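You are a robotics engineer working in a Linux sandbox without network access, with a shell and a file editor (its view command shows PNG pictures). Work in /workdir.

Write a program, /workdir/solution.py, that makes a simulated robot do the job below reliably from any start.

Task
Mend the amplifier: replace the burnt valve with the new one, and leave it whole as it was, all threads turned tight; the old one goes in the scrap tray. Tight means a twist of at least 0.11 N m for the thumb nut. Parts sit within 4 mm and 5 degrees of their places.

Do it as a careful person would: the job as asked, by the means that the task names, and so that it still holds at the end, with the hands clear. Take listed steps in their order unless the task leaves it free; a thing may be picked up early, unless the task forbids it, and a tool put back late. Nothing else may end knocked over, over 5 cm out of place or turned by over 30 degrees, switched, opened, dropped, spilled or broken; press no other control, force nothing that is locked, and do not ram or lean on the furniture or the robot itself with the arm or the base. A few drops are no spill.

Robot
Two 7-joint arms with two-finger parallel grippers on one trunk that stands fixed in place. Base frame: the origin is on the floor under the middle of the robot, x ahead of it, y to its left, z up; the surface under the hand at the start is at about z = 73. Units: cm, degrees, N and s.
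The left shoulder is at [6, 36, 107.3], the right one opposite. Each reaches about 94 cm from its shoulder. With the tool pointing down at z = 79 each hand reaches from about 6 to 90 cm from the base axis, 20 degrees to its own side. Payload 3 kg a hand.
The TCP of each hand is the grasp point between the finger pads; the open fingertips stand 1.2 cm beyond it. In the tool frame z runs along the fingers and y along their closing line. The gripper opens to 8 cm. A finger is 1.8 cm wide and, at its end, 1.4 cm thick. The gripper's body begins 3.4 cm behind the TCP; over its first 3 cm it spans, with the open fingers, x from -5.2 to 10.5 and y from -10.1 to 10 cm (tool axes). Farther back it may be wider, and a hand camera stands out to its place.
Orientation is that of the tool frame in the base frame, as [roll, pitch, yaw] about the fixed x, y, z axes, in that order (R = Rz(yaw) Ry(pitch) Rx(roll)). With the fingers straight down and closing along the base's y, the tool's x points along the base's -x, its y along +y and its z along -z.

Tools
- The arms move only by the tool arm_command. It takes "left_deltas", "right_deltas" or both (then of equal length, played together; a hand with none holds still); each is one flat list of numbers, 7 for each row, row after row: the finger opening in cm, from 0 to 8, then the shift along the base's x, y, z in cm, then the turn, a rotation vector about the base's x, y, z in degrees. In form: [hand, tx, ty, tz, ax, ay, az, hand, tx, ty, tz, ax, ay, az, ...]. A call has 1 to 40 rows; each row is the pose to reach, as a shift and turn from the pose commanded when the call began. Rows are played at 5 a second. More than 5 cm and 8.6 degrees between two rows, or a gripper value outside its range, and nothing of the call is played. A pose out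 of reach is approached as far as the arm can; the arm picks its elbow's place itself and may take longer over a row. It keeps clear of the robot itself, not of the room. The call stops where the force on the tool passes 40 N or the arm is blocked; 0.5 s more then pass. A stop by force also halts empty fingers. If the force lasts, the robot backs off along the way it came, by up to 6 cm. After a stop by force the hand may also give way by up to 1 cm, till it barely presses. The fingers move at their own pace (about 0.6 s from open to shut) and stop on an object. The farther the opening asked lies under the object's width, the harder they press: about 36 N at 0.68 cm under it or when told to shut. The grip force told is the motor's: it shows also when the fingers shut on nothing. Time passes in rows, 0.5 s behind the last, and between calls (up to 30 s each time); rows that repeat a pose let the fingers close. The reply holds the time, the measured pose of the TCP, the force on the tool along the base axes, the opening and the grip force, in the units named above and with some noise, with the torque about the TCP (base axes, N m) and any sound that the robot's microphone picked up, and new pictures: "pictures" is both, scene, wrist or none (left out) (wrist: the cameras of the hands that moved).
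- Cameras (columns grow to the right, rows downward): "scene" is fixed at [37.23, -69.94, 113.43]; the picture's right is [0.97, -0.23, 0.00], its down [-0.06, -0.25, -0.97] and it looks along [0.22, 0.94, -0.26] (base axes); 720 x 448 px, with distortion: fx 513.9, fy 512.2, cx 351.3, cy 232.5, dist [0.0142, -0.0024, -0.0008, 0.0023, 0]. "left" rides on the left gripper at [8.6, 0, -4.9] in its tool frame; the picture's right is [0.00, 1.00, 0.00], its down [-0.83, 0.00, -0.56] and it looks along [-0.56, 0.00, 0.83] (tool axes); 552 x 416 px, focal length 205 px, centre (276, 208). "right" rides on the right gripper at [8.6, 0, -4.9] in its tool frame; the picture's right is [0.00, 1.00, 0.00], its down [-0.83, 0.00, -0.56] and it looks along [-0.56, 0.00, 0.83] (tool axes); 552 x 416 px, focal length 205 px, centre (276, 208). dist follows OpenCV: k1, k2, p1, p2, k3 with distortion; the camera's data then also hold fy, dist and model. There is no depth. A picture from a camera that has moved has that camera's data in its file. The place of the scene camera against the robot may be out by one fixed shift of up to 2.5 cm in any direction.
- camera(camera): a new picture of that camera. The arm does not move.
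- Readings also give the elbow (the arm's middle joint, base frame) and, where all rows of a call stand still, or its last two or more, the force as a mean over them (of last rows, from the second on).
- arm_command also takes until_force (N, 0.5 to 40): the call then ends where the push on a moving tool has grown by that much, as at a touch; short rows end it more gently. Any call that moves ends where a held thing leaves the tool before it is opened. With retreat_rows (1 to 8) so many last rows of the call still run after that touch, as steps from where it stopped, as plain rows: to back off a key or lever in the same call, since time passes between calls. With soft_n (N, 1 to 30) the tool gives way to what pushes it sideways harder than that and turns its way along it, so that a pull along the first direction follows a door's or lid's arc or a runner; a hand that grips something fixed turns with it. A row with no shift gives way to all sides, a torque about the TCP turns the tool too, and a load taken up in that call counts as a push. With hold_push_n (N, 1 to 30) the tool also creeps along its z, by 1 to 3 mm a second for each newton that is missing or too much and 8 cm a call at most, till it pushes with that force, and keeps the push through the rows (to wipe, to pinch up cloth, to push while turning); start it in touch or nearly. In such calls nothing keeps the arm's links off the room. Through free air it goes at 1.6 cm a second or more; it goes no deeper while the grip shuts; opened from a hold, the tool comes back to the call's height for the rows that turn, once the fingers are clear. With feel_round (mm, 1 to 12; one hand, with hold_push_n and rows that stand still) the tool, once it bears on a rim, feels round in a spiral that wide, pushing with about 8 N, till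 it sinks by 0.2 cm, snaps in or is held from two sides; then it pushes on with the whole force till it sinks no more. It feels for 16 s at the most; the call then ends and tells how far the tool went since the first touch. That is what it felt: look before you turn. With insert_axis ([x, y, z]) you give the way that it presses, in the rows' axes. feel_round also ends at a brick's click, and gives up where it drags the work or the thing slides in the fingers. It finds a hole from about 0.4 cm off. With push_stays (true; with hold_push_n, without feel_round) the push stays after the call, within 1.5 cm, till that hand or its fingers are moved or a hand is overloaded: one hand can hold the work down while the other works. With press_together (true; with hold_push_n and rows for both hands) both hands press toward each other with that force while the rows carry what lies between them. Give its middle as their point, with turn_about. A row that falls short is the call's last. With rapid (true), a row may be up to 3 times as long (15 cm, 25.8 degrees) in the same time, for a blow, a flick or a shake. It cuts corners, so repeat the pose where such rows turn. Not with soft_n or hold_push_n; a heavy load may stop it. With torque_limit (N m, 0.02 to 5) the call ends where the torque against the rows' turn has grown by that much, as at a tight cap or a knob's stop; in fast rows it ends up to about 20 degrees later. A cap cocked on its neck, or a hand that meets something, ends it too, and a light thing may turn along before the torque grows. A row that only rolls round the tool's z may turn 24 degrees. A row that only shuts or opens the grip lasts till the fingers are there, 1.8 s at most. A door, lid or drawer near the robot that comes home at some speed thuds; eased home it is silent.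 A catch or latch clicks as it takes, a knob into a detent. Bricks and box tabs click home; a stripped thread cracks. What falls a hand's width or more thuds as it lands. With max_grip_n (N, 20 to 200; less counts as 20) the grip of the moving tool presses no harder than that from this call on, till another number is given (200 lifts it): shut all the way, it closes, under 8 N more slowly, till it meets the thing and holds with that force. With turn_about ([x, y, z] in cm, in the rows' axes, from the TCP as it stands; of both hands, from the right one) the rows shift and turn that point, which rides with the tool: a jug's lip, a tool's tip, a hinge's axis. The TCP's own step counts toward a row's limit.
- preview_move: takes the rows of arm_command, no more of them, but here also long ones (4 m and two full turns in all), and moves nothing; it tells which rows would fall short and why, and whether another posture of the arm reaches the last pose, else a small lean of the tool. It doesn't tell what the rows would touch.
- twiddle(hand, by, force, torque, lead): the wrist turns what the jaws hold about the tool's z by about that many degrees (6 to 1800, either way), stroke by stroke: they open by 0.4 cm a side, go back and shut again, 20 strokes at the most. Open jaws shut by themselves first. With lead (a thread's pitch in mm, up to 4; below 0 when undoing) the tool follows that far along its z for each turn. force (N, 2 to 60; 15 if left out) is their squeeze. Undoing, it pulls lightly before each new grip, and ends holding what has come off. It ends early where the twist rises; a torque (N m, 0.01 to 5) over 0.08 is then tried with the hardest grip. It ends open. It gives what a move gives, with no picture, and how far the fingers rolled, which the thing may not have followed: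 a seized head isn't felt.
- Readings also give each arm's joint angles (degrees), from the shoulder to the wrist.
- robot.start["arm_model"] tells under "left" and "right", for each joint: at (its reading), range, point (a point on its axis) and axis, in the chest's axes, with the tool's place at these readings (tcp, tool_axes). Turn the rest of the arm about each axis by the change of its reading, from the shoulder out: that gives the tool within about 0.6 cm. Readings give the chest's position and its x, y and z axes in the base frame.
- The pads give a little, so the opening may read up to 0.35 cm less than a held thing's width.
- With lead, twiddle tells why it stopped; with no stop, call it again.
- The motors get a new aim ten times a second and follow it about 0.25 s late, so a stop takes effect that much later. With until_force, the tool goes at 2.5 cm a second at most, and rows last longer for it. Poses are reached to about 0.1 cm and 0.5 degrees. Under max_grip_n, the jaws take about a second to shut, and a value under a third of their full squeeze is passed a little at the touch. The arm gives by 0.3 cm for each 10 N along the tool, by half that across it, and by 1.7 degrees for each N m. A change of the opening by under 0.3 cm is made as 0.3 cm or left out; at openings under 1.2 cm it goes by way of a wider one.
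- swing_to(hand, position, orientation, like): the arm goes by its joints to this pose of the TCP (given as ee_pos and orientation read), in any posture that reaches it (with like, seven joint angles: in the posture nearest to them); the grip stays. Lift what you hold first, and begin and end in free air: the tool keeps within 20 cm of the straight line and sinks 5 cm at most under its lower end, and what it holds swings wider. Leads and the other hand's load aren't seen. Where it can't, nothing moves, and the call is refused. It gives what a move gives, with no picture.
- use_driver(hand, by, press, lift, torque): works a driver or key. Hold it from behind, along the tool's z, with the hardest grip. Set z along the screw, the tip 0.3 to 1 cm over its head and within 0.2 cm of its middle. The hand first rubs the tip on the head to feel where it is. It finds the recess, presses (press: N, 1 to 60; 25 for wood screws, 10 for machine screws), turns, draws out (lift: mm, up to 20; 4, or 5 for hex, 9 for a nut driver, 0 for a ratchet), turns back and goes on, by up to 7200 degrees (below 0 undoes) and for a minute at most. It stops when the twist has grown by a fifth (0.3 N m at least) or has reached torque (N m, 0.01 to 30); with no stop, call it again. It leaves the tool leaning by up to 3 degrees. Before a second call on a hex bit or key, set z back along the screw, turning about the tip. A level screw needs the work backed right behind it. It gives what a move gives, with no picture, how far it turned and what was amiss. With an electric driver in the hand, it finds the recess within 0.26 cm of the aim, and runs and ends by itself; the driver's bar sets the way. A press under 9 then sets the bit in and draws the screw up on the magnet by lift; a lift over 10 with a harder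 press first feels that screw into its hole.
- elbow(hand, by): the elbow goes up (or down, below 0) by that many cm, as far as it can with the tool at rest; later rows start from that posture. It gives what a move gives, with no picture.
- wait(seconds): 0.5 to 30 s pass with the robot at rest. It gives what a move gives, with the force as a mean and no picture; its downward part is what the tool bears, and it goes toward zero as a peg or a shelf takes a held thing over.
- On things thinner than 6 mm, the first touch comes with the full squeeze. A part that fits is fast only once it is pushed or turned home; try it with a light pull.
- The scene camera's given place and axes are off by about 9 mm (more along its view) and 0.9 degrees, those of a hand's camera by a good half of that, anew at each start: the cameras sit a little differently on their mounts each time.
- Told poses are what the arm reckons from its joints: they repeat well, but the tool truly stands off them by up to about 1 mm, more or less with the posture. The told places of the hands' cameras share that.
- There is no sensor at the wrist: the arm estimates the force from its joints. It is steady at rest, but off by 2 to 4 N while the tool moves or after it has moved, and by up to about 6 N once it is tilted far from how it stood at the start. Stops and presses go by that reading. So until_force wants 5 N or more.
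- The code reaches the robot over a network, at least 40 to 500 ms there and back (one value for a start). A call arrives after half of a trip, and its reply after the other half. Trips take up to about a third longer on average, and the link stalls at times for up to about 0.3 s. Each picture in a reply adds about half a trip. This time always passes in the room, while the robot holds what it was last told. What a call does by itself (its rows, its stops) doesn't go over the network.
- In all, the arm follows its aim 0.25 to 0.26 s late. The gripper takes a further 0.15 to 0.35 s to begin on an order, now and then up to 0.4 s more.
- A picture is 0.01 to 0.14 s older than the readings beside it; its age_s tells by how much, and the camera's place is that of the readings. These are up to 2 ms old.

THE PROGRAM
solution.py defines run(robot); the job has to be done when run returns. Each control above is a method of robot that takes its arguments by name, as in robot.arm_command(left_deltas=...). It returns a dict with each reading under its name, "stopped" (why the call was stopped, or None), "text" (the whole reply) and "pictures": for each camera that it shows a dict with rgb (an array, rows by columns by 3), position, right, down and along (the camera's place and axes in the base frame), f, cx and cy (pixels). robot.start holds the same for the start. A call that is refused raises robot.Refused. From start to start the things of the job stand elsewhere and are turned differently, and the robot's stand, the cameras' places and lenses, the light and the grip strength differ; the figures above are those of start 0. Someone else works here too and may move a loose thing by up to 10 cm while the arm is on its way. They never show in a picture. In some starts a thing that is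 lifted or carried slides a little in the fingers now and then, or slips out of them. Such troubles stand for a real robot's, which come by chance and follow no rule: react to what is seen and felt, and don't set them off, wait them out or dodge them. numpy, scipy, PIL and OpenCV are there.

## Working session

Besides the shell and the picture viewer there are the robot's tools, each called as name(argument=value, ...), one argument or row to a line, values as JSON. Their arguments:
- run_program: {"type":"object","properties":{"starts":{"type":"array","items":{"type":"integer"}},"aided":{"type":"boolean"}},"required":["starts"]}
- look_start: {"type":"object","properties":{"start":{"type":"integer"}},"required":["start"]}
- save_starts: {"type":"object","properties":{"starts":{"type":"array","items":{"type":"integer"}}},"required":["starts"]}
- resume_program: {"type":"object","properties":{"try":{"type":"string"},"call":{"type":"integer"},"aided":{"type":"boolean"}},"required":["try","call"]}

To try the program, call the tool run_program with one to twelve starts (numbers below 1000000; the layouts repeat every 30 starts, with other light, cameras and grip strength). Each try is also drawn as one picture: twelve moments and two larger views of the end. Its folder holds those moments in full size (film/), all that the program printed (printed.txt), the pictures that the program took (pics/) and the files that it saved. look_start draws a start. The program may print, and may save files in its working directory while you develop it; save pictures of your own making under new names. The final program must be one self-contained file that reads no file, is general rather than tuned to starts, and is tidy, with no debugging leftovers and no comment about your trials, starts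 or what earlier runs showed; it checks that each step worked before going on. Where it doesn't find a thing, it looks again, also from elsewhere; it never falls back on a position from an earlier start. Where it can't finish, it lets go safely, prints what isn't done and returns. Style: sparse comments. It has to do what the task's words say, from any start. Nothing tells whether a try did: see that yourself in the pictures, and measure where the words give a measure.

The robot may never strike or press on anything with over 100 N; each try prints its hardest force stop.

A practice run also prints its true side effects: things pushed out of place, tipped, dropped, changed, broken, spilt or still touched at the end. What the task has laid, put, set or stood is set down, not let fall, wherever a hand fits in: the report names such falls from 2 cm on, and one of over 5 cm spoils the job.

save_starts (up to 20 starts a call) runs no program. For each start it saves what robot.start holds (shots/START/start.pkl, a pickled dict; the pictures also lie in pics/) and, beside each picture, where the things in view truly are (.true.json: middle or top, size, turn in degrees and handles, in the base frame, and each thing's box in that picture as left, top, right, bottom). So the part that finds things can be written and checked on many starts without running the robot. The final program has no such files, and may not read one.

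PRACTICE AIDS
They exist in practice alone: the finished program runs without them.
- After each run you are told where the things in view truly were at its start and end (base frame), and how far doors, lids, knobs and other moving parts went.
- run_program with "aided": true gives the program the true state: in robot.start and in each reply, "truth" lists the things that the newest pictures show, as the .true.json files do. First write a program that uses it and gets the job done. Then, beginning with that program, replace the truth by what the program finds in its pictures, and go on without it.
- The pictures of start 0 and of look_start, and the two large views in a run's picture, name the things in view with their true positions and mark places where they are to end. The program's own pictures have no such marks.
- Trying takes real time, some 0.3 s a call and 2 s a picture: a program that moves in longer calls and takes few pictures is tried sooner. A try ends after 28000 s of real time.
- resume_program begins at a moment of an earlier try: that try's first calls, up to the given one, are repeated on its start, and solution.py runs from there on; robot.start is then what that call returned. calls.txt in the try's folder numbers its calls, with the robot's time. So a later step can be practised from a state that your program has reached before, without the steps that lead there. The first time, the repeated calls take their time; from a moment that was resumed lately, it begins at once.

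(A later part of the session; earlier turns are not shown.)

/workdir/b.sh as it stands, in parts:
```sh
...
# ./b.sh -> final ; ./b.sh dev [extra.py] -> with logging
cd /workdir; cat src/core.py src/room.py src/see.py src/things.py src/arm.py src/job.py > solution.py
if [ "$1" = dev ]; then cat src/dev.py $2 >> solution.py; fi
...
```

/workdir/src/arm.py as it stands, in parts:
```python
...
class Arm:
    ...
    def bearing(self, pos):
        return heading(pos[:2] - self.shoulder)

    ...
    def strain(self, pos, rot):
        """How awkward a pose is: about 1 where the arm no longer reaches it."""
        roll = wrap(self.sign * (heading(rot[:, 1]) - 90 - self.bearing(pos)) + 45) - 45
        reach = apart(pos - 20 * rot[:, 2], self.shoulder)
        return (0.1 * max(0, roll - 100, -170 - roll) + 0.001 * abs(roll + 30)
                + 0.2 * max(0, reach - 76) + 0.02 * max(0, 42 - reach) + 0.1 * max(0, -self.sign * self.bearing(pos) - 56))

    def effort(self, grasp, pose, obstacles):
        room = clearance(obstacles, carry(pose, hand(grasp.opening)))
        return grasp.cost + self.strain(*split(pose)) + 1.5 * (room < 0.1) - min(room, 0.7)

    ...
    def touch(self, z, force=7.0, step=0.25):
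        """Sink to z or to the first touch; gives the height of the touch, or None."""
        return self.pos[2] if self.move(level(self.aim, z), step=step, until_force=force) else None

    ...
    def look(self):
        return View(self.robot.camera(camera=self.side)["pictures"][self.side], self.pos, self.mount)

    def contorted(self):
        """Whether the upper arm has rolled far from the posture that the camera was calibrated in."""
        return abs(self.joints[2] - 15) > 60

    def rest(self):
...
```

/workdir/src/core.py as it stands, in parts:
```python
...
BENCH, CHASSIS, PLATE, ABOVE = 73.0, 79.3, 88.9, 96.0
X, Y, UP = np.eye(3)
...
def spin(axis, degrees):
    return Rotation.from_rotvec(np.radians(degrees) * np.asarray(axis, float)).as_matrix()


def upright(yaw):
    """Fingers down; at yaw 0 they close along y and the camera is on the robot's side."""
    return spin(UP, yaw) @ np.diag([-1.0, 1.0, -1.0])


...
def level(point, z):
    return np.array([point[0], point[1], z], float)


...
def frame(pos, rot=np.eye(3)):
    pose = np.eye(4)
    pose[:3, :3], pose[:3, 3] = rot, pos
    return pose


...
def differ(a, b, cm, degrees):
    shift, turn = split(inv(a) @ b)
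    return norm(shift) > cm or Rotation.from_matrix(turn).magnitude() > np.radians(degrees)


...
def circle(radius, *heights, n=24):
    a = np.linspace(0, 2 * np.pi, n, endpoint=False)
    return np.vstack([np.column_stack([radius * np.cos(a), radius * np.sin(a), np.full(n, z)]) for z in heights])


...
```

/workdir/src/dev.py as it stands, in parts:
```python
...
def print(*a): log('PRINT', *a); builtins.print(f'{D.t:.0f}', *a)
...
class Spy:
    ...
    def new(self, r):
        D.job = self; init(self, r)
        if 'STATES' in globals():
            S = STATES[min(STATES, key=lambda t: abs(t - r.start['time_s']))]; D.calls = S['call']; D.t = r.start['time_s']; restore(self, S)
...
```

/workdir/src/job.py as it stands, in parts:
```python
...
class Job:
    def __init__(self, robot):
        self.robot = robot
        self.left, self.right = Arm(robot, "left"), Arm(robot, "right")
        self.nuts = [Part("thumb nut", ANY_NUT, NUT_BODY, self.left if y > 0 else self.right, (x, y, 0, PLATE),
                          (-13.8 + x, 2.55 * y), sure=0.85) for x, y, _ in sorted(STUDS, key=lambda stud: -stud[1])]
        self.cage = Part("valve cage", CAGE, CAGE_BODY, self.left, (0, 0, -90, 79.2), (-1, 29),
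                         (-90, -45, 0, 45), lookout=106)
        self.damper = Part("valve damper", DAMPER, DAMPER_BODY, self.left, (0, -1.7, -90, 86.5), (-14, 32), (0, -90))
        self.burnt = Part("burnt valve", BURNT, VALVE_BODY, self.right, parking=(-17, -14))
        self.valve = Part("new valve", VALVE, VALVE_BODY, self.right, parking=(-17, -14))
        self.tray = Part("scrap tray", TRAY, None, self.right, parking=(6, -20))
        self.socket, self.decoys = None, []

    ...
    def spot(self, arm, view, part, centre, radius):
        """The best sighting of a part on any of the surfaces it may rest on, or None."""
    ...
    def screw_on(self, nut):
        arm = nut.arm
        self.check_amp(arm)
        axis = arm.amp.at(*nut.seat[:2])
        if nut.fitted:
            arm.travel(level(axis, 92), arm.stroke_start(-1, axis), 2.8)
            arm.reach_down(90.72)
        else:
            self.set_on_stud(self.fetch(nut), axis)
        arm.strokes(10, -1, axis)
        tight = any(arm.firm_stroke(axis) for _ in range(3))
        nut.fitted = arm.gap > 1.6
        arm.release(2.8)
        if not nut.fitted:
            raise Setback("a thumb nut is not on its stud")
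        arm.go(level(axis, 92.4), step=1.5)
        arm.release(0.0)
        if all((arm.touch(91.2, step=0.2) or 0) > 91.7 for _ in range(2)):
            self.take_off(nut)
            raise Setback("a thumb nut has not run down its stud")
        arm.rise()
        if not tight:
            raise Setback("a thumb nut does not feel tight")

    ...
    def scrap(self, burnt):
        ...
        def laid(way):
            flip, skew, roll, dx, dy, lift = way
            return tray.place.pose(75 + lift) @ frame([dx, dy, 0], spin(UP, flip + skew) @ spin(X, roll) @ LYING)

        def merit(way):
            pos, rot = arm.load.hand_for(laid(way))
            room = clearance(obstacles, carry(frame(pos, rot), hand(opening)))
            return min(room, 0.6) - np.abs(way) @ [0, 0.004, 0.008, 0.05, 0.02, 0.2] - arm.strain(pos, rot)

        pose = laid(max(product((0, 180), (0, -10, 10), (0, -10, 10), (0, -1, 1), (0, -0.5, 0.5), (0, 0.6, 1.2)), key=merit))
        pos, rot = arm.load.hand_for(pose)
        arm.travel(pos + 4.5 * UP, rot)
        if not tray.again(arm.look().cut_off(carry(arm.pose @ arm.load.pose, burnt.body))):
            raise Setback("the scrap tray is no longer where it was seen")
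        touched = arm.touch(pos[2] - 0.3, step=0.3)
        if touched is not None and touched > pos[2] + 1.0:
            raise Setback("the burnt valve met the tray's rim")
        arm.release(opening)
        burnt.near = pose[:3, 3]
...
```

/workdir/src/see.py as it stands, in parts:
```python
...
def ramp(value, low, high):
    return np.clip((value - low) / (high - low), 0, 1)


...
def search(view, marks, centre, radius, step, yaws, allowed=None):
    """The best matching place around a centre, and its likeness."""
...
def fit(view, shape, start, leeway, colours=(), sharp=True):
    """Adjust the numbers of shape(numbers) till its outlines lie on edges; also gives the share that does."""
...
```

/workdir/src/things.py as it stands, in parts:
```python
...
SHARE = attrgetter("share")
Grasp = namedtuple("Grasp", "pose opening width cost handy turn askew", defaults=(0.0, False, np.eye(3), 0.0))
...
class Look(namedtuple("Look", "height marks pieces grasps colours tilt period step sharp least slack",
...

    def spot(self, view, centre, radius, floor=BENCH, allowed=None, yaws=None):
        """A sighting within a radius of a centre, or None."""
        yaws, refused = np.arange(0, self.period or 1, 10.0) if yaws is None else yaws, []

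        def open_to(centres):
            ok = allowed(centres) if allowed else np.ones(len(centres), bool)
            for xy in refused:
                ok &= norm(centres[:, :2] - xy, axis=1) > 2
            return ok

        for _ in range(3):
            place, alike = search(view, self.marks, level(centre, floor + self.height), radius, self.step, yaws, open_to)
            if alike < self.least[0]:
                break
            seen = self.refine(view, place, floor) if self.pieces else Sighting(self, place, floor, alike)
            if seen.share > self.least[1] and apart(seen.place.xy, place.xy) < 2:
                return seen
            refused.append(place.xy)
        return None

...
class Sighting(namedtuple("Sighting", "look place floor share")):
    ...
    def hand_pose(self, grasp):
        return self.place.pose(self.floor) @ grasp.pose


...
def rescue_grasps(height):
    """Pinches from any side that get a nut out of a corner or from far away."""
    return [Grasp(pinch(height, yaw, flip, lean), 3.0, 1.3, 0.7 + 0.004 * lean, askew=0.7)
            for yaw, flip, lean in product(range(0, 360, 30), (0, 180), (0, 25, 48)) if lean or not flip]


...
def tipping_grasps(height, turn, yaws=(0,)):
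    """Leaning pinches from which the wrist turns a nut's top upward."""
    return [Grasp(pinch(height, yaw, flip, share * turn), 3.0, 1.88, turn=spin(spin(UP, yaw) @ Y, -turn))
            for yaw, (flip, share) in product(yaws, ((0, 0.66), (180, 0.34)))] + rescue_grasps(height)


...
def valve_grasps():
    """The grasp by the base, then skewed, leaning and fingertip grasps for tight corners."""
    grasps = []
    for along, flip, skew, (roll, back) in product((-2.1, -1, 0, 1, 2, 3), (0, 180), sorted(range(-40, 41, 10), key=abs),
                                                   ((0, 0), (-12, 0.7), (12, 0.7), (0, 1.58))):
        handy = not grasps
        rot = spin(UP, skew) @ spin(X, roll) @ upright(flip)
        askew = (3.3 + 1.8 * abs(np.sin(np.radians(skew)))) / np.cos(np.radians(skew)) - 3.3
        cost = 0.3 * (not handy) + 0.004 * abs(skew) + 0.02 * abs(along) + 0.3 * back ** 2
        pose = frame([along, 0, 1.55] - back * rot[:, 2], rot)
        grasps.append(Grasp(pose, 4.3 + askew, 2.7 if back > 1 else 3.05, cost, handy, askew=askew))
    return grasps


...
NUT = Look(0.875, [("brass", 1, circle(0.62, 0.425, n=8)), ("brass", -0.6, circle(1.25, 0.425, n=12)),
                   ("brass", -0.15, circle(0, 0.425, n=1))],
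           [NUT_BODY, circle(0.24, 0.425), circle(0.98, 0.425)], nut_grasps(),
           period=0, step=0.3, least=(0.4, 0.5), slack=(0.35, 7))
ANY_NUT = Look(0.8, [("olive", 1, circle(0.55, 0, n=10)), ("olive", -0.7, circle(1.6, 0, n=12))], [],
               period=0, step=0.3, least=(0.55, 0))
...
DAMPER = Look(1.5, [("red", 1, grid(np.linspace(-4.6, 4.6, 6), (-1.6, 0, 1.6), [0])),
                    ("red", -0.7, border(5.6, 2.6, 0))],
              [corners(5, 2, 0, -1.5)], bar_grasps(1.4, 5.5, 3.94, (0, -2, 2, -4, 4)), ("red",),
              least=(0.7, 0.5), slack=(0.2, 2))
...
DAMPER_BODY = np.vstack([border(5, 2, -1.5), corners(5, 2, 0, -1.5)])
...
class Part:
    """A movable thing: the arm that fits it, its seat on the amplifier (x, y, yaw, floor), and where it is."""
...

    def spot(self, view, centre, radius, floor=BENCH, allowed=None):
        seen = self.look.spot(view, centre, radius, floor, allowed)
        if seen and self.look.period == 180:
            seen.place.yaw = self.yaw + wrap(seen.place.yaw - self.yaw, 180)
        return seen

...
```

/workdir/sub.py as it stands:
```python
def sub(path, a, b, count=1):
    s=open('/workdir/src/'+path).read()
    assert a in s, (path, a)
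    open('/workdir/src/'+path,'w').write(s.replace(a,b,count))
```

resume_program(
  try="040_start32",
  call=243,
  aided=true,
)

```text
start 32: the program ran to its end; ended at 1379 s after 380 calls; force stops 1, the hardest at 40 N; side effects: none; picture: runs/044_start32/film.png
truly, at the start (base frame, cm): valve cage middle [58.6, 9.0, 85.5], turned -90.0 degrees; valve middle [58.6, 10.2, 83.3], turned -90.0 degrees; valve middle [44.1, -7.9, 74.5], turned 129.0 degrees; thumb nut middle [55.8, 17.8, 89.5], turned -90.0 degrees; thumb nut middle [61.4, 17.8, 89.5], turned -90.0 degrees; thumb nut middle [55.8, 0.2, 89.5], turned -90.0 degrees; thumb nut middle [61.4, 0.2, 89.5], turned -90.0 degrees; burnt valve middle [58.6, 4.4, 83.3], turned -90.0 degrees; scrap top [68.3, -14.0, 73.4], turned -90.0 degrees; covered pickup middle [56.8, -27.3, 74.2], turned -94.0 degrees; valve holder middle [55.3, -12.5, 73.9], turned -90.0 degrees; scrap tray middle [68.3, -14.0, 74.6], turned -90.0 degrees; open-coil pickup middle [56.8, -34.5, 74.2], turned -87.0 degrees; tailpiece middle [71.3, -28.0, 73.7], turned -93.0 degrees; guitar bridge middle [70.8, -34.5, 73.6], turned -86.0 degrees; valve amp middle [61.1, 9.0, 81.4], turned -90.0 degrees
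truly, at the end (base frame, cm): valve cage middle [58.6, 9.0, 85.5], turned -90.0 degrees; valve middle [58.5, 10.2, 83.3], turned -90.0 degrees; valve middle [58.5, 4.4, 83.3], turned -171.0 degrees; thumb nut middle [55.7, 17.8, 89.5], turned -98.0 degrees; thumb nut middle [61.3, 17.8, 89.5], turned -112.0 degrees; thumb nut middle [55.7, 0.2, 89.5], turned -116.0 degrees; thumb nut middle [61.3, 0.2, 89.5], turned -106.0 degrees; burnt valve middle [68.7, -13.7, 74.9], turned 1.0 degrees; scrap top [68.3, -14.0, 73.4], turned -89.0 degrees; saddle box middle [52.1, 55.0, 73.8], turned -94.0 degrees; open-coil pickup middle [56.8, -34.5, 74.2], turned -87.0 degrees; jack box middle [59.7, 54.8, 73.9], turned -87.0 degrees; pick tin middle [52.3, 64.5, 73.8], turned -85.0 degrees; covered pickup middle [56.8, -27.3, 74.2], turned -94.0 degrees; guitar body middle [65.7, -63.0, 77.0], turned -90.0 degrees; pin box middle [59.9, 64.2, 73.8], turned -96.0 degrees
truly, parts that move: brown parts box right side turns from 90 (shut) to 0 (open) degrees: 0 at the start, 0 to 0 on the way, 0 at the end; brown parts box right front ear turns from 90 (shut) to 0 (open) degrees: -0 at the start, -0 to -0 on the way, -0 at the end; brown parts box right back ear turns from 90 (shut) to 0 (open) degrees: 0 at the start, 0 to 0 on the way, 0 at the end
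820 Setback: a thumb nut did not find its stud
1379 The amplifier is mended.
```

```bash
cd /workdir; grep -v "again\|inspect\|check_amp" runs/044_start32/log.txt | cut -c1-190; python3 - <<'E'
import json
for l in open('/workdir/runs/044_start32/meta.jsonl'):
    m=json.loads(l); print(m['n'],m['side'][0],[round(x) for x in m['q']],end='; ')
E
```

```text
   572 c243 STEP 9 new valve
   580 c245     swing_to {'hand': 'left', 'position': [np.float64(45.0), np.float64(46.0), np.float64(108.0)], 'orientation': [180, 0, 180], 'like': [-20, -25, 5, 140, 0, 60, -15]}
   589 c249    POSTURE right True [47.0, -5.0, 97.0] [-58.4, -50.4, 87.8, 128.5, 56.1, 67.8, -0.7]
   589 c250   #2 find right VALVE [44.04, -8.09, 74.55] yaw 206.5 share 0.65 | err [-0.06, -0.19] z 74.5 yaw 129.0 tilt 92
   589 c251    preview every row is in reach ['every row is in reach', 'pictures', 'stopped', 'text', 'truth']
   593 c252    POSTURE right False [45.0, -46.0, 108.0] [-70.5, -40.9, 49.1, 142.0, 31.9, 70.5, -40.9]
   596 c253    POSTURE right True [47.0, -5.0, 97.0] [-58.2, -50.2, 87.7, 128.6, 55.9, 67.7, -0.6]
   596 c255    preview right hand would fall short: row 9, 10 (row 9: joint 2, 7 at its end (1 is at the shoulder); short by 0.3 cm and 6.0 degrees; anot 
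   596 c256   #3 berth [40.1, -5.0] 0.0
   600 c257    POSTURE right False [45.0, -46.0, 108.0] [-70.4, -40.7, 49.0, 141.9, 31.7, 70.5, -40.7]
   603 c258    POSTURE right True [44.0, -8.0, 96.0] [-51.1, -44.3, 84.4, 137.0, 52.4, 61.2, -27.0]
   610 c264   grip right new valve 3.08 35.0 [44.31, -7.98, 74.57] ([0.0, 0.0, 1.6], 'z', [-0.0, 0.0, -1.0], 'turn', 0)
   621 c268    stop right [40.17, -5.02, 74.59] touch
   631 c272    POSTURE right False [45.0, -46.0, 108.0] [-80.1, -49.1, 55.4, 140.6, 39.4, 76.7, -47.7]
   634 c273    POSTURE right True [45.0, -5.0, 97.0] [-56.8, -63.5, 83.5, 129.5, 65.4, 78.2, -5.7]
   634 c274   #6 find right VALVE [40.71, -5.2, 74.55] yaw 0.2 share 0.59 | err [0.11, -0.3] z 74.5 yaw -79.0 tilt 92
   638 c276    POSTURE right False [45.0, -46.0, 108.0] [-80.3, -48.9, 55.4, 140.6, 39.7, 76.6, -48.3]
   641 c277    POSTURE right True [39.0, -5.0, 96.0] [-44.5, -69.1, 79.9, 138.9, 68.7, 80.7, -4.1]
   648 c283   grip right new valve 3.08 34.6 [38.43, -5.25, 74.63] handy
   659 c287    POSTURE right False [45.0, -6.0, 98.0] [-53.0, 24.9, 68.5, 145.6, 93.4, 63.7, -159.1]
   668 c292   grip left new valve 2.86 35.3 [45.08, 0.1, 102.01] ([0.0, 0.0, 6.6], 'z', [0.0, -0.0, -1.0], 'turn', 0)
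   688 c300    stop left [58.61, 4.39, 85.72] touch
   693 c304   grip left new valve 2.86 35.3 [58.54, 4.4, 85.74] ([0.0, 0.0, 6.6], 'z', [-0.0, 0.0, -1.0], 'turn', 0)
   695 c305    ['heard: snap']
   695 c305    stop left [58.53, 4.41, 85.6] touch
   706 c311    stop left [58.53, 4.46, 88.79] touch
   707 c312 STEP 10 valve damper
   714 c317   #10 find left DAMPER [44.57, 41.06, 74.5] yaw -0.0 share 1.00 | err [-0.03, 0.06] z 73.7 yaw 0.0 tilt 0
   722 c325   grip left valve damper 3.96 35.2 [44.61, 41.07, 74.42] handy
   730 c329   #13 hold SLID pose [-0.04, 0.02, 0.24] 0.5 now ([-0.04, 0.02, 0.24], 0.5) | true [0.01, 0.01, 0.87] tilt 0
   736 c333    stop left [58.61, 7.36, 88.23] touch
   740 c336 STEP 11 valve cage
   747 c341   #16 find left CAGE [57.62, 38.13, 82.7] yaw -90.0 share 0.97 | err [0.02, 0.03] z 79.3 yaw -90.0 tilt 0
   757 c349   grip left valve cage 0.92 34.5 [57.57, 38.07, 85.19] handy
   764 c353   #19 hold  pose [0.0, 0.0, 2.5] 0.0 now ([0.03, -0.0, 2.5], -0.0) | true [0.05, 0.01, 5.86] tilt 0
   774 c357    stop left [58.6, 9.01, 91.35] touch
   777 c360 STEP 12 thumb nut
   783 c364   #22 find left ANY_NUT [41.83, 31.48, 73.8] yaw 0.0 share 1.00 | err [-0.17, -0.02] z 73.6 yaw -77.0 tilt 0
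   804 c380   grip left thumb nut 1.89 35.0 [42.01, 31.52, 74.39] handy
   813 c387   #27 hold  pose [0.0, 0.0, 0.54] 0.0 now ([0.11, 0.02, 0.86], 0.5) | true [0.03, -0.03, 1.21] tilt 1
   816 c388    stop left [55.76, 17.84, 91.23] touch
   820 c389 PRINT Setback: a thumb nut did not find its stud
   836 c397    stop left [41.98, 31.51, 75.1] touch
   846 c404   #29 find left ANY_NUT [42.35, 31.76, 73.8] yaw 0.0 share 0.95 | err [0.25, 0.26] z 73.6 yaw -72.0 tilt 0
   866 c420   grip left thumb nut 1.85 34.9 [42.02, 31.47, 74.42] handy
   876 c427   #34 hold  pose [0.0, 0.0, 0.54] 0.0 now ([0.03, 0.02, 0.49], 0.8) | true [-0.05, 0.01, 0.81] tilt 0
   880 c428    stop left [55.74, 17.83, 90.79] touch
   952 c445    stop left [55.75, 17.87, 90.32] the torque grew by the amount asked; the commanded pose is now the mea
   952 c445   firm True after 2 gap 1.87 grip 26.3
   958 c449    no touch [55.79, 17.8, 91.38]
   960 c450 STEP 13 thumb nut
   965 c454   #36 find left ANY_NUT [47.6, 31.43, 73.8] yaw 0.0 share 1.00 | err [0.0, -0.07] z 73.6 yaw -82.0 tilt 0
   986 c471   grip left thumb nut 1.89 35.0 [47.62, 31.51, 74.43] handy
   995 c478   #41 hold  pose [0.0, 0.0, 0.54] 0.0 now ([0.02, 0.02, 0.51], 1.0) | true [0.01, 0.04, 0.78] tilt 0
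  1000 c480    stop left [61.33, 17.85, 90.79] touch
  1073 c497    stop left [61.33, 17.83, 90.32] the torque grew by the amount asked; the commanded pose is now the mea
  1073 c497   firm True after 26 gap 1.89 grip 29.5
  1079 c501    no touch [61.37, 17.77, 91.36]
  1080 c502 STEP 14 thumb nut
  1087 c504    POSTURE right True [58.0, 9.0, 97.0] [-87.3, -75.1, 90.9, 85.1, 74.9, 90.4, 7.4]
  1091 c506    POSTURE right False [45.0, -46.0, 108.0] [-90.0, -61.4, 59.4, 139.5, 49.5, 85.9, -56.0]
  1094 c507    POSTURE right True [59.0, 9.0, 97.0] [-87.1, -75.0, 90.9, 85.7, 74.9, 90.2, 6.5]
  1098 c509    POSTURE right False [45.0, -46.0, 108.0] [-90.1, -61.5, 59.4, 139.3, 49.5, 86.0, -56.0]
  1101 c510    POSTURE right True [47.0, -15.0, 97.0] [-64.0, -75.2, 78.6, 135.9, 71.6, 86.9, -20.9]
  1101 c511   #44 find right ANY_NUT [41.8, -15.39, 73.8] yaw 0.0 share 1.00 | err [-0.3, -0.29] z 73.6 yaw -89.0 tilt 0
  1114 c521    POSTURE right False [45.0, -46.0, 108.0] [-91.5, -63.3, 59.9, 139.0, 50.5, 87.5, -57.0]
  1117 c522    POSTURE right True [42.0, -15.0, 96.0] [-52.4, -70.0, 77.2, 145.1, 68.0, 80.5, -78.0]
  1124 c528   grip right thumb nut 1.85 35.1 [41.93, -15.52, 74.43] handy
  1134 c535   #49 hold  pose [0.0, 0.0, 0.54] 0.0 now ([-0.05, -0.03, 0.76], 0.7) | true [-0.28, 0.12, 0.68] tilt 0
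  1136 c536    stop right [55.82, -0.11, 91.2] touch
  1212 c554    stop right [55.86, -0.02, 90.31] the torque grew by the amount asked; the commanded pose is now the mea
  1212 c554   firm True after 17 gap 1.91 grip 28.2
  1219 c558    no touch [55.92, -0.08, 91.2]
  1220 c559 STEP 15 thumb nut
  1224 c560    POSTURE right False [45.0, -46.0, 108.0] [-97.5, -73.2, 60.3, 138.4, 56.9, 95.5, -62.2]
  1228 c561    POSTURE right True [59.0, 9.0, 97.0] [-87.3, -81.4, 85.0, 85.7, 81.7, 95.4, 5.6]
  1232 c563    POSTURE right False [45.0, -46.0, 108.0] [-95.6, -69.7, 60.3, 138.5, 54.8, 92.8, -60.5]
  1236 c564    POSTURE right True [59.0, 9.0, 97.0] [-87.4, -81.5, 85.0, 85.3, 81.9, 95.6, 7.8]
  1240 c566    POSTURE right False [45.0, -46.0, 108.0] [-95.6, -69.8, 60.3, 138.5, 54.7, 92.8, -60.3]
  1243 c567    POSTURE right True [53.0, -13.0, 97.0] [-75.2, -81.5, 79.6, 124.8, 77.1, 93.5, -21.4]
  1243 c568   #52 find right ANY_NUT [47.34, -13.75, 73.8] yaw 0.0 share 1.00 | err [-0.26, -0.25] z 73.6 yaw -98.0 tilt 0
  1256 c578    POSTURE right False [45.0, -46.0, 108.0] [-93.8, -66.9, 60.1, 138.8, 53.1, 90.4, -59.1]
  1258 c579    POSTURE right True [47.0, -14.0, 96.0] [-63.6, -71.2, 81.1, 134.9, 70.4, 82.8, -78.9]
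  1265 c585   grip right thumb nut 1.89 35.0 [47.44, -13.97, 74.39] handy
  1274 c592   #57 hold  pose [0.0, 0.0, 0.54] 0.0 now ([-0.05, -0.02, 0.74], -0.6) | true [-0.31, 0.12, 0.66] tilt 0
  1278 c593    stop right [61.15, 0.07, 91.23] touch
  1354 c611    stop right [61.18, 0.16, 90.34] the torque grew by the amount asked; the commanded pose is now the mea
  1354 c611   firm True after 17 gap 1.85 grip 27.5
  1360 c615    no touch [61.17, 0.12, 91.18]
  1361 c616 STEP 16
  1366 c617    POSTURE right False [45.0, -46.0, 108.0] [-98.5, -74.7, 60.3, 138.1, 57.8, 96.9, -62.8]
  1369 c618    POSTURE right True [59.0, 9.0, 97.0] [-87.7, -82.7, 83.8, 85.1, 83.4, 96.8, 7.6]
  1369 c619   NUTS [(-98.0, 89.5), (-112.0, 89.5), (-116.0, 89.5), (-106.0, 89.5)]
  1379 c623    POSTURE right False [45.0, -46.0, 108.0] [-96.3, -71.5, 60.4, 138.4, 55.7, 93.9, -61.2]
  1379 c623 PRINT The amplifier is mended.
  1379 c623 END cpu 10
1 l [-1, 16, 30, 116, -10, 51, 34]; 2 r [-58, -50, 88, 128, 56, 68, -1]; 3 r [-58, -50, 88, 129, 56, 68, -1]; 4 r [-70, -48, 112, 136, 69, 47, -36]; 5 r [-75, -51, 119, 134, 74, 45, -39]; 6 r [-57, -64, 84, 130, 65, 78, -6]; 7 r [-51, -72, 101, 139, 86, 69, -8]; 8 r [-53, -73, 107, 138, 91, 66, -9]; 9 l [-3, 16, 32, 116, -11, 50, 35]; 10 l [-25, -11, 18, 147, 5, 43, -10]; 11 l [-24, 9, 15, 157, -9, 14, -1]; 12 l [-20, 16, 9, 156, -16, 9, 5]; 13 l [-6, 24, 36, 115, -19, 47, -49]; 14 l [-6, 20, 37, 115, -17, 49, -50]; 15 l [4, 15, 25, 116, -8, 50, 32]; 16 l [-14, 4, 12, 116, -1, 61, -2]; 17 l [-15, 8, 13, 134, -3, 39, -90]; 18 l [-18, 12, 15, 134, -6, 34, -88]; 19 l [0, 11, 29, 112, -6, 58, -58]; 20 l [-2, 15, 30, 115, -9, 52, -56]; 21 l [9, 14, 19, 116, -6, 50, 31]; 22 l [-2, -15, 9, 151, 4, 43, 4]; 23 l [13, 3, -6, 163, 1, 14, -84]; 24 l [1, 3, 6, 163, -2, 14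, -22]; 25 l [-1, 6, 7, 162, -4, 12, -20]; 26 l [1, 14, 4, 160, -9, 6, -16]; 27 l [6, 10, 14, 131, -4, 40, -7]; 28 l [8, 15, 20, 116, -7, 50, 32]; 29 l [-3, -15, 9, 151, 4, 43, 4]; 30 l [10, 4, -3, 162, 2, 14, -85]; 31 l [-2, 4, 8, 162, -2, 14, -22]; 32 l [-1, 6, 8, 162, -3, 12, -21]; 33 l [1, 14, 4, 161, -8, 5, -17]; 34 l [4, 10, 16, 131, -4, 40, -8]; 35 l [18, 14, 9, 116, -3, 50, 28]; 36 l [6, -5, 0, 141, 0, 44, 5]; 37 l [13, 10, -6, 153, 3, 18, -86]; 38 l [6, 9, 0, 153, 0, 18, -24]; 39 l [6, 11, 1, 152, -1, 16, -24]; 40 l [6, 18, 0, 151, -1, 11, -24]; 41 l [14, 17, 4, 120, -2, 44, -11]; 42 r [-87, -75, 91, 85, 75, 90, 7]; 43 r [-87, -75, 91, 86, 75, 90, 6]; 44 r [-64, -75, 79, 136, 72, 87, -21]; 45 r [-57, -80, 98, 146, 91, 77, -23]; 46 r [-59, -72, 99, 146, 87, 70, -82]; 47 r [-60, -72, 101, 145, 88, 68, -83]; 48 r [-62, -72, 107, 144, 93, 66, -84]; 49 r [-79, -73, 93, 107, 75, 82, -64]; 50 r [-87, -81, 85, 86, 82, 95, 6]; 51 r [-87, -82, 85, 85, 82, 96, 8]; 52 r [-75, -82, 80, 125, 77, 94, -21]; 53 r [-67, -82, 98, 136, 90, 78, -22]; 54 r [-68, -75, 100, 136, 86, 73, -82]; 55 r [-69, -75, 101, 136, 87, 72, -82]; 56 r [-71, -76, 106, 134, 91, 69, -83]; 57 r [-89, -75, 95, 96, 75, 84, -63]; 58 r [-88, -83, 84, 85, 83, 97, 8]; 
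```

```bash
cd /workdir && python3 - <<'E'
from sub import sub
sub('arm.py','''        """Whether the upper arm has rolled far from the posture that the camera was calibrated in."""
        return abs(self.joints[2] - 15) > 60
''','''        """Whether the elbow has swung far from the posture that the camera was calibrated in."""
        return abs(self.joints[2] - self.joints[0]) > 90
''')
sub('job.py','arm.touch(91.2, step=0.2)','arm.touch(91.3, step=0.2)')
E
awk '/STEP 7/,/STEP 8/' runs/040_start35/log.txt | cut -c1-210; awk '/STEP 10/,/STEP 11/' runs/040_start35/log.txt | cut -c1-210; grep -B6 -A3 "no longer" runs/040_start{31,41,42}/log.txt | cut -c10-200
```

```text
   474 c189 STEP 7 valve damper
   479 c192   #32 check_amp [-0.06, 0.02] -0.0 alike 0.74
   480 c194   #33 find left DAMPER [58.62, 7.38, 88.0] yaw -89.9 share 0.85 | err [0.02, 0.08] z 87.3 yaw -90.0 tilt 0
   484 c198   #34 berth [44.5, 41.1] 0.0
   488 c201   #35 again DAMPER [58.61, 7.4, 88.0] yaw -89.8 share 0.99 | err [0.01, 0.1] z 87.3 yaw -90.0 tilt 0
   489 c203   #36 again DAMPER [58.61, 7.39, 88.0] yaw -90.0 share 0.94 | err [0.01, 0.09] z 87.3 yaw -90.0 tilt 0
   494 c205   grip left valve damper 3.94 37.0 [58.54, 7.38, 87.96] handy
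   506 c210    stop left [44.5, 41.08, 74.43] touch
   508 c212 STEP 8 burnt valve
   661 c288 STEP 10 valve damper
   665 c291   #46 check_amp [-0.04, 0.02] 0.1 alike 0.75
   668 c293   #47 find left DAMPER [44.5, 41.13, 74.5] yaw -0.1 share 1.00 | err [0.0, 0.03] z 73.7 yaw 0.0 tilt 0
   671 c297   #48 again DAMPER [44.52, 41.12, 74.5] yaw -0.2 share 1.00 | err [0.02, 0.02] z 73.7 yaw 0.0 tilt 0
   673 c299   #49 again DAMPER [44.53, 41.09, 74.5] yaw -0.2 share 1.00 | err [0.03, -0.01] z 73.7 yaw 0.0 tilt 0
   677 c301   grip left valve damper 3.94 36.6 [44.45, 41.14, 74.38] handy
   679 c302    stop left [44.47, 41.14, 76.93] the held thing left the tool; the commanded pose is now the measured o
   679 c302 PRINT Setback: the valve damper slipped out of the fingers
   690 c308   #50 check_amp [-0.02, 0.04] 0.1 alike 0.75
   692 c310   #51 find left DAMPER [44.49, 40.59, 74.5] yaw -1.0 share 1.00 | err [-0.01, 0.09] z 73.7 yaw -1.0 tilt 0
   696 c314   #52 again none
   696 c314 PRINT Setback: the valve damper is no longer where it was seen
   707 c320   #53 check_amp [-0.02, 0.05] 0.2 alike 0.75
   710 c322   #54 find left DAMPER [45.87, 44.96, 74.5] yaw 41.5 share 0.52 | err [-1.63, -1.24] z 73.7 yaw 41.0 tilt 0
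   711 c326   #55 berth [44.5, 41.1] 0.0
   715 c329   #56 again DAMPER [45.89, 44.94, 74.5] yaw 41.5 share 0.44 | err [-1.61, -1.26] z 73.7 yaw 41.0 tilt 0
   717 c331   #57 again none
   717 c331 PRINT Setback: the valve damper is no longer where it was seen
   728 c337   #58 check_amp [-0.02, 0.01] 0.3 alike 0.76
   731 c339   #59 find left DAMPER [47.43, 46.3, 74.5] yaw 41.4 share 1.00 | err [-0.07, 0.1] z 73.7 yaw 41.0 tilt 0
   738 c342    stop left [47.45, 46.36, 75.69] touch
   741 c343   dragged valve damper [43.53, 46.33, 75.7] [43.43, 46.3, 74.5]
   741 c343 PRINT Setback: the valve damper lay where no hand could grasp it
   752 c349   #60 check_amp [-0.04, 0.02] 0.1 alike 0.78
   755 c350    resid left [-0.17, -0.03, -0.25] [-0.0, -0.2, -0.1] [48.0, 46.0, 97.0] q7 -34.6
   755 c351   #61 find left DAMPER [43.51, 46.22, 74.5] yaw 41.1 share 1.00 | err [0.01, 0.02] z 73.7 yaw 41.0 tilt 0
   760 c355   #62 again DAMPER [43.53, 46.26, 74.5] yaw 41.1 share 0.99 | err [0.03, 0.06] z 73.7 yaw 41.0 tilt 0
   761 c357   #63 again DAMPER [43.51, 46.26, 74.5] yaw 41.1 share 1.00 | err [0.01, 0.06] z 73.7 yaw 41.0 tilt 0
   762 c358    resid left [-0.19, 0.0, -0.24] [0.0, 0.0, -0.2] [44.0, 46.0, 78.0] q7 -21.3
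   766 c360   grip left valve damper 3.94 37.3 [43.53, 46.23, 74.23] handy
   768 c361    resid left [-0.14, 0.02, -0.27] [0.0, 0.0, -0.2] [44.0, 46.0, 77.0] q7 -26.0
   774 c363    resid left [-0.16, -0.02, -0.26] [0.2, -0.2, -0.1] [59.0, 7.0, 92.0] q7 -81.2
   774 c364   #64 hold SLID pose [0.01, 0.02, -0.34] 0.5 now ([0.01, 0.02, -0.34], 0.5) | true [0.01, 0.04, 0.44] tilt 0
   776 c366    resid left [-0.17, -0.0, -0.26] [0.1, -0.1, 0.2] [59.0, 7.0, 92.0] q7 -80.9
   777 c367    resid left [-0.17, -0.03, -0.26] [0.1, -0.1, 0.1] [59.0, 7.0, 92.0] q7 -80.8
   781 c368    stop left [58.54, 7.36, 87.75] touch
   784 c371   #65 again DAMPER [58.5, 7.41, 88.0] yaw -89.9 share 0.97 | err [-0.0, 0.11] z 87.3 yaw -90.0 tilt 0
   784 c371 STEP 11 valve cage
start31/log.txt-   994 c440    stop left [66.36, 27.79, 91.45] touch
start31/log.txt-   995 c441 STEP 14 thumb nut
start31/log.txt-  1002 c444   #72 check_amp [-0.15, -0.04] 0.8 alike 0.79
start31/log.txt-  1005 c446   #73 find right ANY_NUT [46.77, 1.02, 73.8] yaw 0.0 share 1.00 | err [-0.13, -0.08] z 73.6 yaw -79.0 tilt 0
start31/log.txt-  1013 c453   #75 inspect 0 NUT [46.97, 1.07, 73.88] yaw 0.0 share 0.76 | err [0.07, -0.03] z 73.6 yaw -79.0 tilt 0
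start31/log.txt-  1018 c458   #76 again none
start31/log.txt:  1018 c458 PRINT Setback: the thumb nut is no longer where it was seen
start31/log.txt-  1029 c464   #77 check_amp [-0.17, -0.04] 0.8 alike 0.8
start31/log.txt-  1033 c468   #79 find right ANY_NUT [50.85, -4.2, 73.8] yaw 0.0 share 1.00 | err [-0.15, -0.2] z 73.6 yaw -83.0 tilt 0
start31/log.txt-  1044 c475   #81 inspect 0 NUT [51.0, -4.0, 73.88] yaw 0.0 share 0.77 | err [0.0, 0.0] z 73.6 yaw -83.0 tilt 0

start41/log.txt-   572 c244 STEP 9 new valve
start41/log.txt-   579 c247   #41 check_amp [-0.06, -0.04] 0.1 alike 0.77
start41/log.txt-   586 c252   #43 find right VALVE [45.6, -11.41, 74.55] yaw 285.5 share 0.67 | err [0.1, -0.11] z 74.5 yaw -154.0 tilt 92
start41/log.txt-   589 c256   #44 berth [41.6, -6.5] 0.0
start41/log.txt-   594 c259   #45 again VALVE [45.56, -11.52, 74.55] yaw 285.9 share 0.46 | err [0.06, -0.22] z 74.5 yaw -154.0 tilt 92
start41/log.txt-   595 c261   #46 again none
start41/log.txt:   595 c261 PRINT Setback: the new valve is no longer where it was seen
start41/log.txt-   610 c268   #47 check_amp [-0.06, -0.01] -0.1 alike 0.76
start41/log.txt-   616 c271   #48 find right VALVE [45.59, -11.37, 74.55] yaw 286.0 share 0.70 | err [0.09, -0.07] z 74.5 yaw -154.0 tilt 92
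start41/log.txt-   618 c275   #49 berth [41.6, -5.0] 0.0

start41/log.txt-   751 c353 STEP 11 valve cage
start41/log.txt-   756 c356   #61 check_amp [-0.04, -0.02] 0.1 alike 0.72
start41/log.txt-   756 c356   #61 again DAMPER [58.79, 7.46, 88.0] yaw -90.0 share 0.92 | err [0.19, 0.06] z 87.3 yaw -90.0 tilt 0
start41/log.txt-   758 c358   #62 find left CAGE [57.59, 38.11, 82.7] yaw -89.9 share 0.97 | err [-0.01, 0.11] z 79.3 yaw -90.0 tilt 0
start41/log.txt-   763 c362   #63 again CAGE [57.64, 38.1, 82.7] yaw -89.9 share 0.95 | err [0.04, 0.1] z 79.3 yaw -90.0 tilt 0
start41/log.txt-   764 c364   #64 again none
start41/log.txt:   764 c364 PRINT Setback: the valve cage is no longer where it was seen
start41/log.txt-   775 c370   #65 check_amp [-0.06, -0.02] 0.1 alike 0.71
start41/log.txt-   775 c370   #65 again DAMPER [58.78, 7.37, 88.0] yaw -90.1 share 0.97 | err [0.18, -0.03] z 87.3 yaw -90.0 tilt 0
start41/log.txt-   779 c374   #67 find left CAGE [66.81, 34.24, 82.7] yaw -90.3 share 0.95 | err [0.01, 0.04] z 79.3 yaw -90.0 tilt 0

start42/log.txt-   711 c311    stop left [58.66, 4.48, 88.9] touch
start42/log.txt-   712 c312 STEP 10 valve damper
start42/log.txt-   716 c315   #50 check_amp [0.0, -0.06] 0.0 alike 0.73
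start42/log.txt-   719 c317   #51 find left DAMPER [44.51, 40.99, 74.5] yaw 0.0 share 1.00 | err [0.01, -0.01] z 73.7 yaw 0.0 tilt 0
start42/log.txt-   723 c321   #52 again DAMPER [44.52, 40.97, 74.5] yaw -0.0 share 1.00 | err [0.02, -0.03] z 73.7 yaw 0.0 tilt 0
start42/log.txt-   724 c323   #53 again none
start42/log.txt:   724 c323 PRINT Setback: the valve damper is no longer where it was seen
start42/log.txt-   736 c329   #54 check_amp [-0.04, -0.04] -0.1 alike 0.75
start42/log.txt-   741 c333   #56 find left DAMPER [42.09, 49.1, 74.5] yaw -37.3 share 1.00 | err [-0.01, 0.0] z 73.7 yaw -37.0 tilt 0
start42/log.txt-   744 c337   #57 again DAMPER [42.11, 49.1, 74.5] yaw -37.3 share 1.00 | err [0.01, -0.0] z 73.7 yaw -37.0 tilt 0
```

```bash
cd /workdir && for k in DAMPER CAGE VALVE BURNT TRAY; do echo $k; grep -h "find .* $k" runs/0{28,29,30,40}_start*/log.txt | sed -E 's/.*share ([0-9.]*) \| err \[([^,]*), ([^]]*)\].*/\1 \2 \3/' | awk '{e=sqrt($2*$2+$3*$3); printf "%s%s\n", $1, (e>0.6?"!":"")}' | sort | tr '\n' ' '; echo; done; grep -B8 -A12 "did not find its stud\|slipped" runs/040_start{39,41}/log.txt | grep -v "again\|check_amp" | cut -c10-190 | head -70
```

```text
DAMPER
0.52! 0.85 0.86 0.88 0.89 0.89 0.89 0.90 0.90 0.90 0.90 0.91 0.91 0.91 0.91 0.92 0.92 0.93 0.93 0.93 0.93 0.93 0.93 0.94 0.94 0.94 0.94 0.94 0.94 0.95 0.95 0.95 0.95 0.95 0.95 0.96 0.96 0.97 0.97 0.98 0.98 0.99 1.00 1.00 1.00 1.00 1.00 1.00 1.00 1.00 1.00 1.00 1.00 1.00 1.00 1.00 1.00 1.00 1.00 1.00 1.00 1.00 1.00 1.00 1.00 1.00 1.00 1.00 1.00 1.00 1.00 1.00 1.00 1.00 1.00 1.00 1.00 1.00 1.00 1.00 1.00 1.00 
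CAGE
0.36! 0.38 0.41! 0.42 0.42! 0.43! 0.45! 0.48! 0.49! 0.50! 0.50! 0.50! 0.52! 0.52! 0.60 0.60! 0.61 0.64 0.66 0.68 0.71 0.71 0.71 0.71! 0.73 0.73 0.75 0.78 0.78 0.80 0.82 0.83 0.83 0.84 0.84 0.84 0.84 0.86 0.87 0.87 0.87 0.88 0.88 0.88 0.88 0.89 0.90 0.90 0.90 0.91 0.91 0.91 0.92 0.92 0.93 0.93 0.93 0.93 0.93 0.93 0.93 0.94 0.95 0.95 0.95 0.95 0.96 0.96 0.96 0.97 0.97 0.97 0.97 0.97 0.97 0.98 0.98 0.98 0.98 0.98 0.98 0.98 0.99 0.99 0.99 0.99 0.99 1.00 1.00 449 
VALVE
0.50 0.55 0.56 0.57 0.58 0.58 0.59 0.60 0.60 0.61 0.62 0.63 0.63 0.63 0.64 0.64 0.64 0.64 0.64 0.65 0.65 0.65 0.66 0.66 0.66 0.66 0.66 0.67 0.67 0.67 0.68 0.68 0.68 0.68 0.68 0.68 0.68 0.69 0.69 0.69 0.69 0.69 0.70 0.70 0.70 0.70 0.70 0.71 0.72 
BURNT

TRAY
0.55 0.55 0.61 0.72 0.74 0.77 0.78 0.81 0.83 0.83 0.85 0.85 0.85 0.85 0.86 0.86 0.88 0.89 0.90 0.90 0.90 0.90 0.90 0.91 0.91 0.91 0.91 0.91 0.92 0.93 0.94 0.95 0.95 0.95 0.96 0.96 0.96 0.96 0.97 0.98 0.98 0.98 0.98 0.99 0.99 0.99 0.99 0.99 0.99 0.99 0.99 1.00 1.00 1.00 1.00 1.00 1.00 1.00 
start39/log.txt-   331 c122   grip left thumb nut 1.83 41.0 [61.4, 12.84, 90.83] handy
start39/log.txt-   344 c129    stop left [47.63, 26.48, 74.41] touch
start39/log.txt-   347 c131 STEP 5 thumb nut
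start39/log.txt-   352 c136   #24 berth [42.0, 26.5] -45.0
start39/log.txt-   433 c156   grip left thumb nut 1.83 40.8 [55.8, 12.81, 90.84] handy
start39/log.txt-   440 c160    stop left [59.59, 26.46, 78.83] the held thing left the tool; the commanded pose is now the measured o
start39/log.txt:   440 c160 PRINT Setback: the thumb nut slipped out of the fingers
start39/log.txt-   450 c166   #27 find left ANY_NUT [59.29, 26.36, 73.8] yaw 0.0 share 1.00 | err [-0.31, -0.14] z 73.6 yaw -81.0 tilt 0
start39/log.txt-   450 c166 STEP 6 valve cage
start39/log.txt-   454 c170   #29 find left CAGE [58.54, 4.04, 88.9] yaw -90.0 share 0.78 | err [-0.06, 0.04] z 85.5 yaw -90.0 tilt 0
start39/log.txt-   458 c174   #30 berth [59.1, 34.5] 0.0
start39/log.txt-   467 c180   grip left valve cage 0.92 41.4 [58.63, 4.02, 91.4] handy
start39/log.txt-   480 c185    stop left [59.18, 34.52, 85.16] touch
start39/log.txt-   483 c187 STEP 7 valve damper
start39/log.txt-   488 c192   #34 find left DAMPER [58.66, 2.33, 88.0] yaw -90.0 share 0.94 | err [-0.04, 0.03] z 87.3 yaw -90.0 tilt 0
```

```bash
cd /workdir && python3 - <<'E'
from sub import sub
sub('job.py','''(-90, -45, 0, 45), lookout=106)
        self.damper = Part("valve damper", DAMPER, DAMPER_BODY, self.left, (0, -1.7, -90, 86.5), (-14, 32), (0, -90))
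''','''(-90, -45, 0, 45), sure=0.55, lookout=106)
        self.damper = Part("valve damper", DAMPER, DAMPER_BODY, self.left, (0, -1.7, -90, 86.5), (-14, 32),
                           (0, -90), sure=0.7)
''')
E
for f in core room see things arm job; do awk -v f=$f 'length>120{print f":"NR": "$0}' src/$f.py; done; python3 -m pyflakes --version; python3 -m pycodestyle --version
```

```text
see:47:         self.classes["thin"] = self.classes["grey"] * ramp(cv2.morphologyEx(val, cv2.MORPH_TOPHAT, np.ones((17, 17))), 15, 50)
see:154:     stages = [(2 + cm * scale, True) for cm in (0.8, 0.6, 0.4) if colours] + [(px, False) for px in (2.75, 2.25) if sharp]
see:172:         solved = least_squares(misses, numbers, loss="soft_l1" if by_colour else "cauchy", f_scale=reach / 5, x_scale=leeway)
things:49:     found, share = fit(view, lambda n: [level(n, top[2]) + circle(n[2], 0)], [*place.xy, 1.0], np.array([0.5, 0.5, 0.1]))
things:79:             place, alike = search(view, self.marks, level(centre, floor + self.height), radius, self.step, yaws, open_to)
things:99:         return max((new for new in fits if new.share > 0.75 * self.least[1] and not differ(new.pose, seen.pose, 1.0, 15)),
things:197:     return [Grasp(frame(1.42 * UP, upright(yaw)), 3.0, 1.88, handy=True) for yaw in range(0, 360, 15)] + rescue_grasps(0.875)
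things:214:     for along, flip, skew, (roll, back) in product((-2.1, -1, 0, 1, 2, 3), (0, 180), sorted(range(-40, 41, 10), key=abs),
things:234: RESTING_NUTS = [NUT, ANY_NUT._replace(height=0.425, tilt=spin(Y, 180), grasps=tipping_grasps(0.425, 73, range(0, 360, 30))),
arm:44:                 + 0.2 * max(0, reach - 76) + 0.02 * max(0, 42 - reach) + 0.1 * max(0, -self.sign * self.bearing(pos) - 56))
job:282:             effort = min(arm.effort(grasp, frame(shift) @ seen.hand_pose(grasp), obstacles) for grasp in seen.look.grasps)
job:603:         pose = laid(max(product((0, 180), (0, -10, 10), (0, -10, 10), (0, -1, 1), (0, -0.5, 0.5), (0, 0.6, 1.2)), key=merit))
python3.13: No module named pyflakes
python3.13: No module named pycodestyle
```

```bash
cd /workdir && python3 - <<'E'
from sub import sub
sub('see.py','''        self.classes["thin"] = self.classes["grey"] * ramp(cv2.morphologyEx(val, cv2.MORPH_TOPHAT, np.ones((17, 17))), 15, 50)
''','''        ridges = cv2.morphologyEx(val, cv2.MORPH_TOPHAT, np.ones((17, 17)))
        self.classes["thin"] = self.classes["grey"] * ramp(ridges, 15, 50)
''')
sub('see.py','''    stages = [(2 + cm * scale, True) for cm in (0.8, 0.6, 0.4) if colours] + [(px, False) for px in (2.75, 2.25) if sharp]
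''','''    stages = [(2 + cm * scale, True) for cm in (0.8, 0.6, 0.4) if colours] + [(2.75, False), (2.25, False)] * sharp
''')
sub('see.py','''        solved = least_squares(misses, numbers, loss="soft_l1" if by_colour else "cauchy", f_scale=reach / 5, x_scale=leeway)
''','''        loss = "soft_l1" if by_colour else "cauchy"
        solved = least_squares(misses, numbers, loss=loss, f_scale=reach / 5, x_scale=leeway)
''')
sub('things.py','''    found, share = fit(view, lambda n: [level(n, top[2]) + circle(n[2], 0)], [*place.xy, 1.0], np.array([0.5, 0.5, 0.1]))
''','''    found, share = fit(view, lambda n: [level(n, top[2]) + circle(n[2], 0)], [*place.xy, 1], np.array([0.5, 0.5, 0.1]))
''')
sub('things.py','''        yaws, refused = np.arange(0, self.period or 1, 10.0) if yaws is None else yaws, []
''','''        centre, yaws, refused = level(centre, floor + self.height), np.arange(0, self.period or 1, 10.0), []
''')
sub('things.py','def spot(self, view, centre, radius, floor=BENCH, allowed=None, yaws=None):','def spot(self, view, centre, radius, floor=BENCH, allowed=None):')
sub('things.py','search(view, self.marks, level(centre, floor + self.height), radius, self.step, yaws, open_to)','search(view, self.marks, centre, radius, self.step, yaws, open_to)')
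sub('things.py','''        return max((new for new in fits if new.share > 0.75 * self.least[1] and not differ(new.pose, seen.pose, 1.0, 15)),
                   key=SHARE, default=None)
''','''        good = (new for new in fits if new.share > 0.75 * self.least[1] and not differ(new.pose, seen.pose, 1.0, 15))
        return max(good, key=SHARE, default=None)
''')
sub('things.py','''    return [Grasp(frame(1.42 * UP, upright(yaw)), 3.0, 1.88, handy=True) for yaw in range(0, 360, 15)] + rescue_grasps(0.875)
''','''    from_above = [Grasp(frame(1.42 * UP, upright(yaw)), 3.0, 1.88, handy=True) for yaw in range(0, 360, 15)]
    return from_above + rescue_grasps(0.875)
''')
sub('things.py','''    grasps = []
    for along, flip, skew, (roll, back) in product((-2.1, -1, 0, 1, 2, 3), (0, 180), sorted(range(-40, 41, 10), key=abs),
                                                   ((0, 0), (-12, 0.7), (12, 0.7), (0, 1.58))):
''','''    grasps, skews, depths = [], sorted(range(-40, 41, 10), key=abs), ((0, 0), (-12, 0.7), (12, 0.7), (0, 1.58))
    for along, flip, skew, (roll, back) in product((-2.1, -1, 0, 1, 2, 3), (0, 180), skews, depths):
''')
sub('things.py','''RESTING_NUTS = [NUT, ANY_NUT._replace(height=0.425, tilt=spin(Y, 180), grasps=tipping_grasps(0.425, 73, range(0, 360, 30))),
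''','''RESTING_NUTS = [NUT,
                ANY_NUT._replace(height=0.425, tilt=spin(Y, 180), grasps=tipping_grasps(0.425, 73, range(0, 360, 30))),
''')
sub('arm.py','''        return (0.1 * max(0, roll - 100, -170 - roll) + 0.001 * abs(roll + 30)
                + 0.2 * max(0, reach - 76) + 0.02 * max(0, 42 - reach) + 0.1 * max(0, -self.sign * self.bearing(pos) - 56))
''','''        return (0.1 * max(0, roll - 100, -170 - roll) + 0.001 * abs(roll + 30) + 0.2 * max(0, reach - 76)
                + 0.02 * max(0, 42 - reach) + 0.1 * max(0, -self.sign * self.bearing(pos) - 56))
''')
sub('job.py','''            effort = min(arm.effort(grasp, frame(shift) @ seen.hand_pose(grasp), obstacles) for grasp in seen.look.grasps)
            return effort + 0.02''','''            efforts = (arm.effort(grasp, frame(shift) @ seen.hand_pose(grasp), obstacles) for grasp in seen.look.grasps)
            return min(efforts) + 0.02''')
sub('job.py','''        pose = laid(max(product((0, 180), (0, -10, 10), (0, -10, 10), (0, -1, 1), (0, -0.5, 0.5), (0, 0.6, 1.2)), key=merit))
''','''        ways = product((0, 180), (0, -10, 10), (0, -10, 10), (0, -1, 1), (0, -0.5, 0.5), (0, 0.6, 1.2))
        pose = laid(max(ways, key=merit))
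''')
E
grep -n "yaws=" src/things.py src/job.py | head; for f in core room see things arm job; do awk -v f=$f 'length>120{print f":"NR": "$0}' src/$f.py; done; ./b.sh dev
```

```text
src/things.py:201:def tipping_grasps(height, turn, yaws=(0,)):
src/things.py:332:    def __init__(self, name, look, body, arm, seat=None, parking=None, yaws=(0, 45, -45, 90, -90, 135, -135, 180),
1765 solution.py
```

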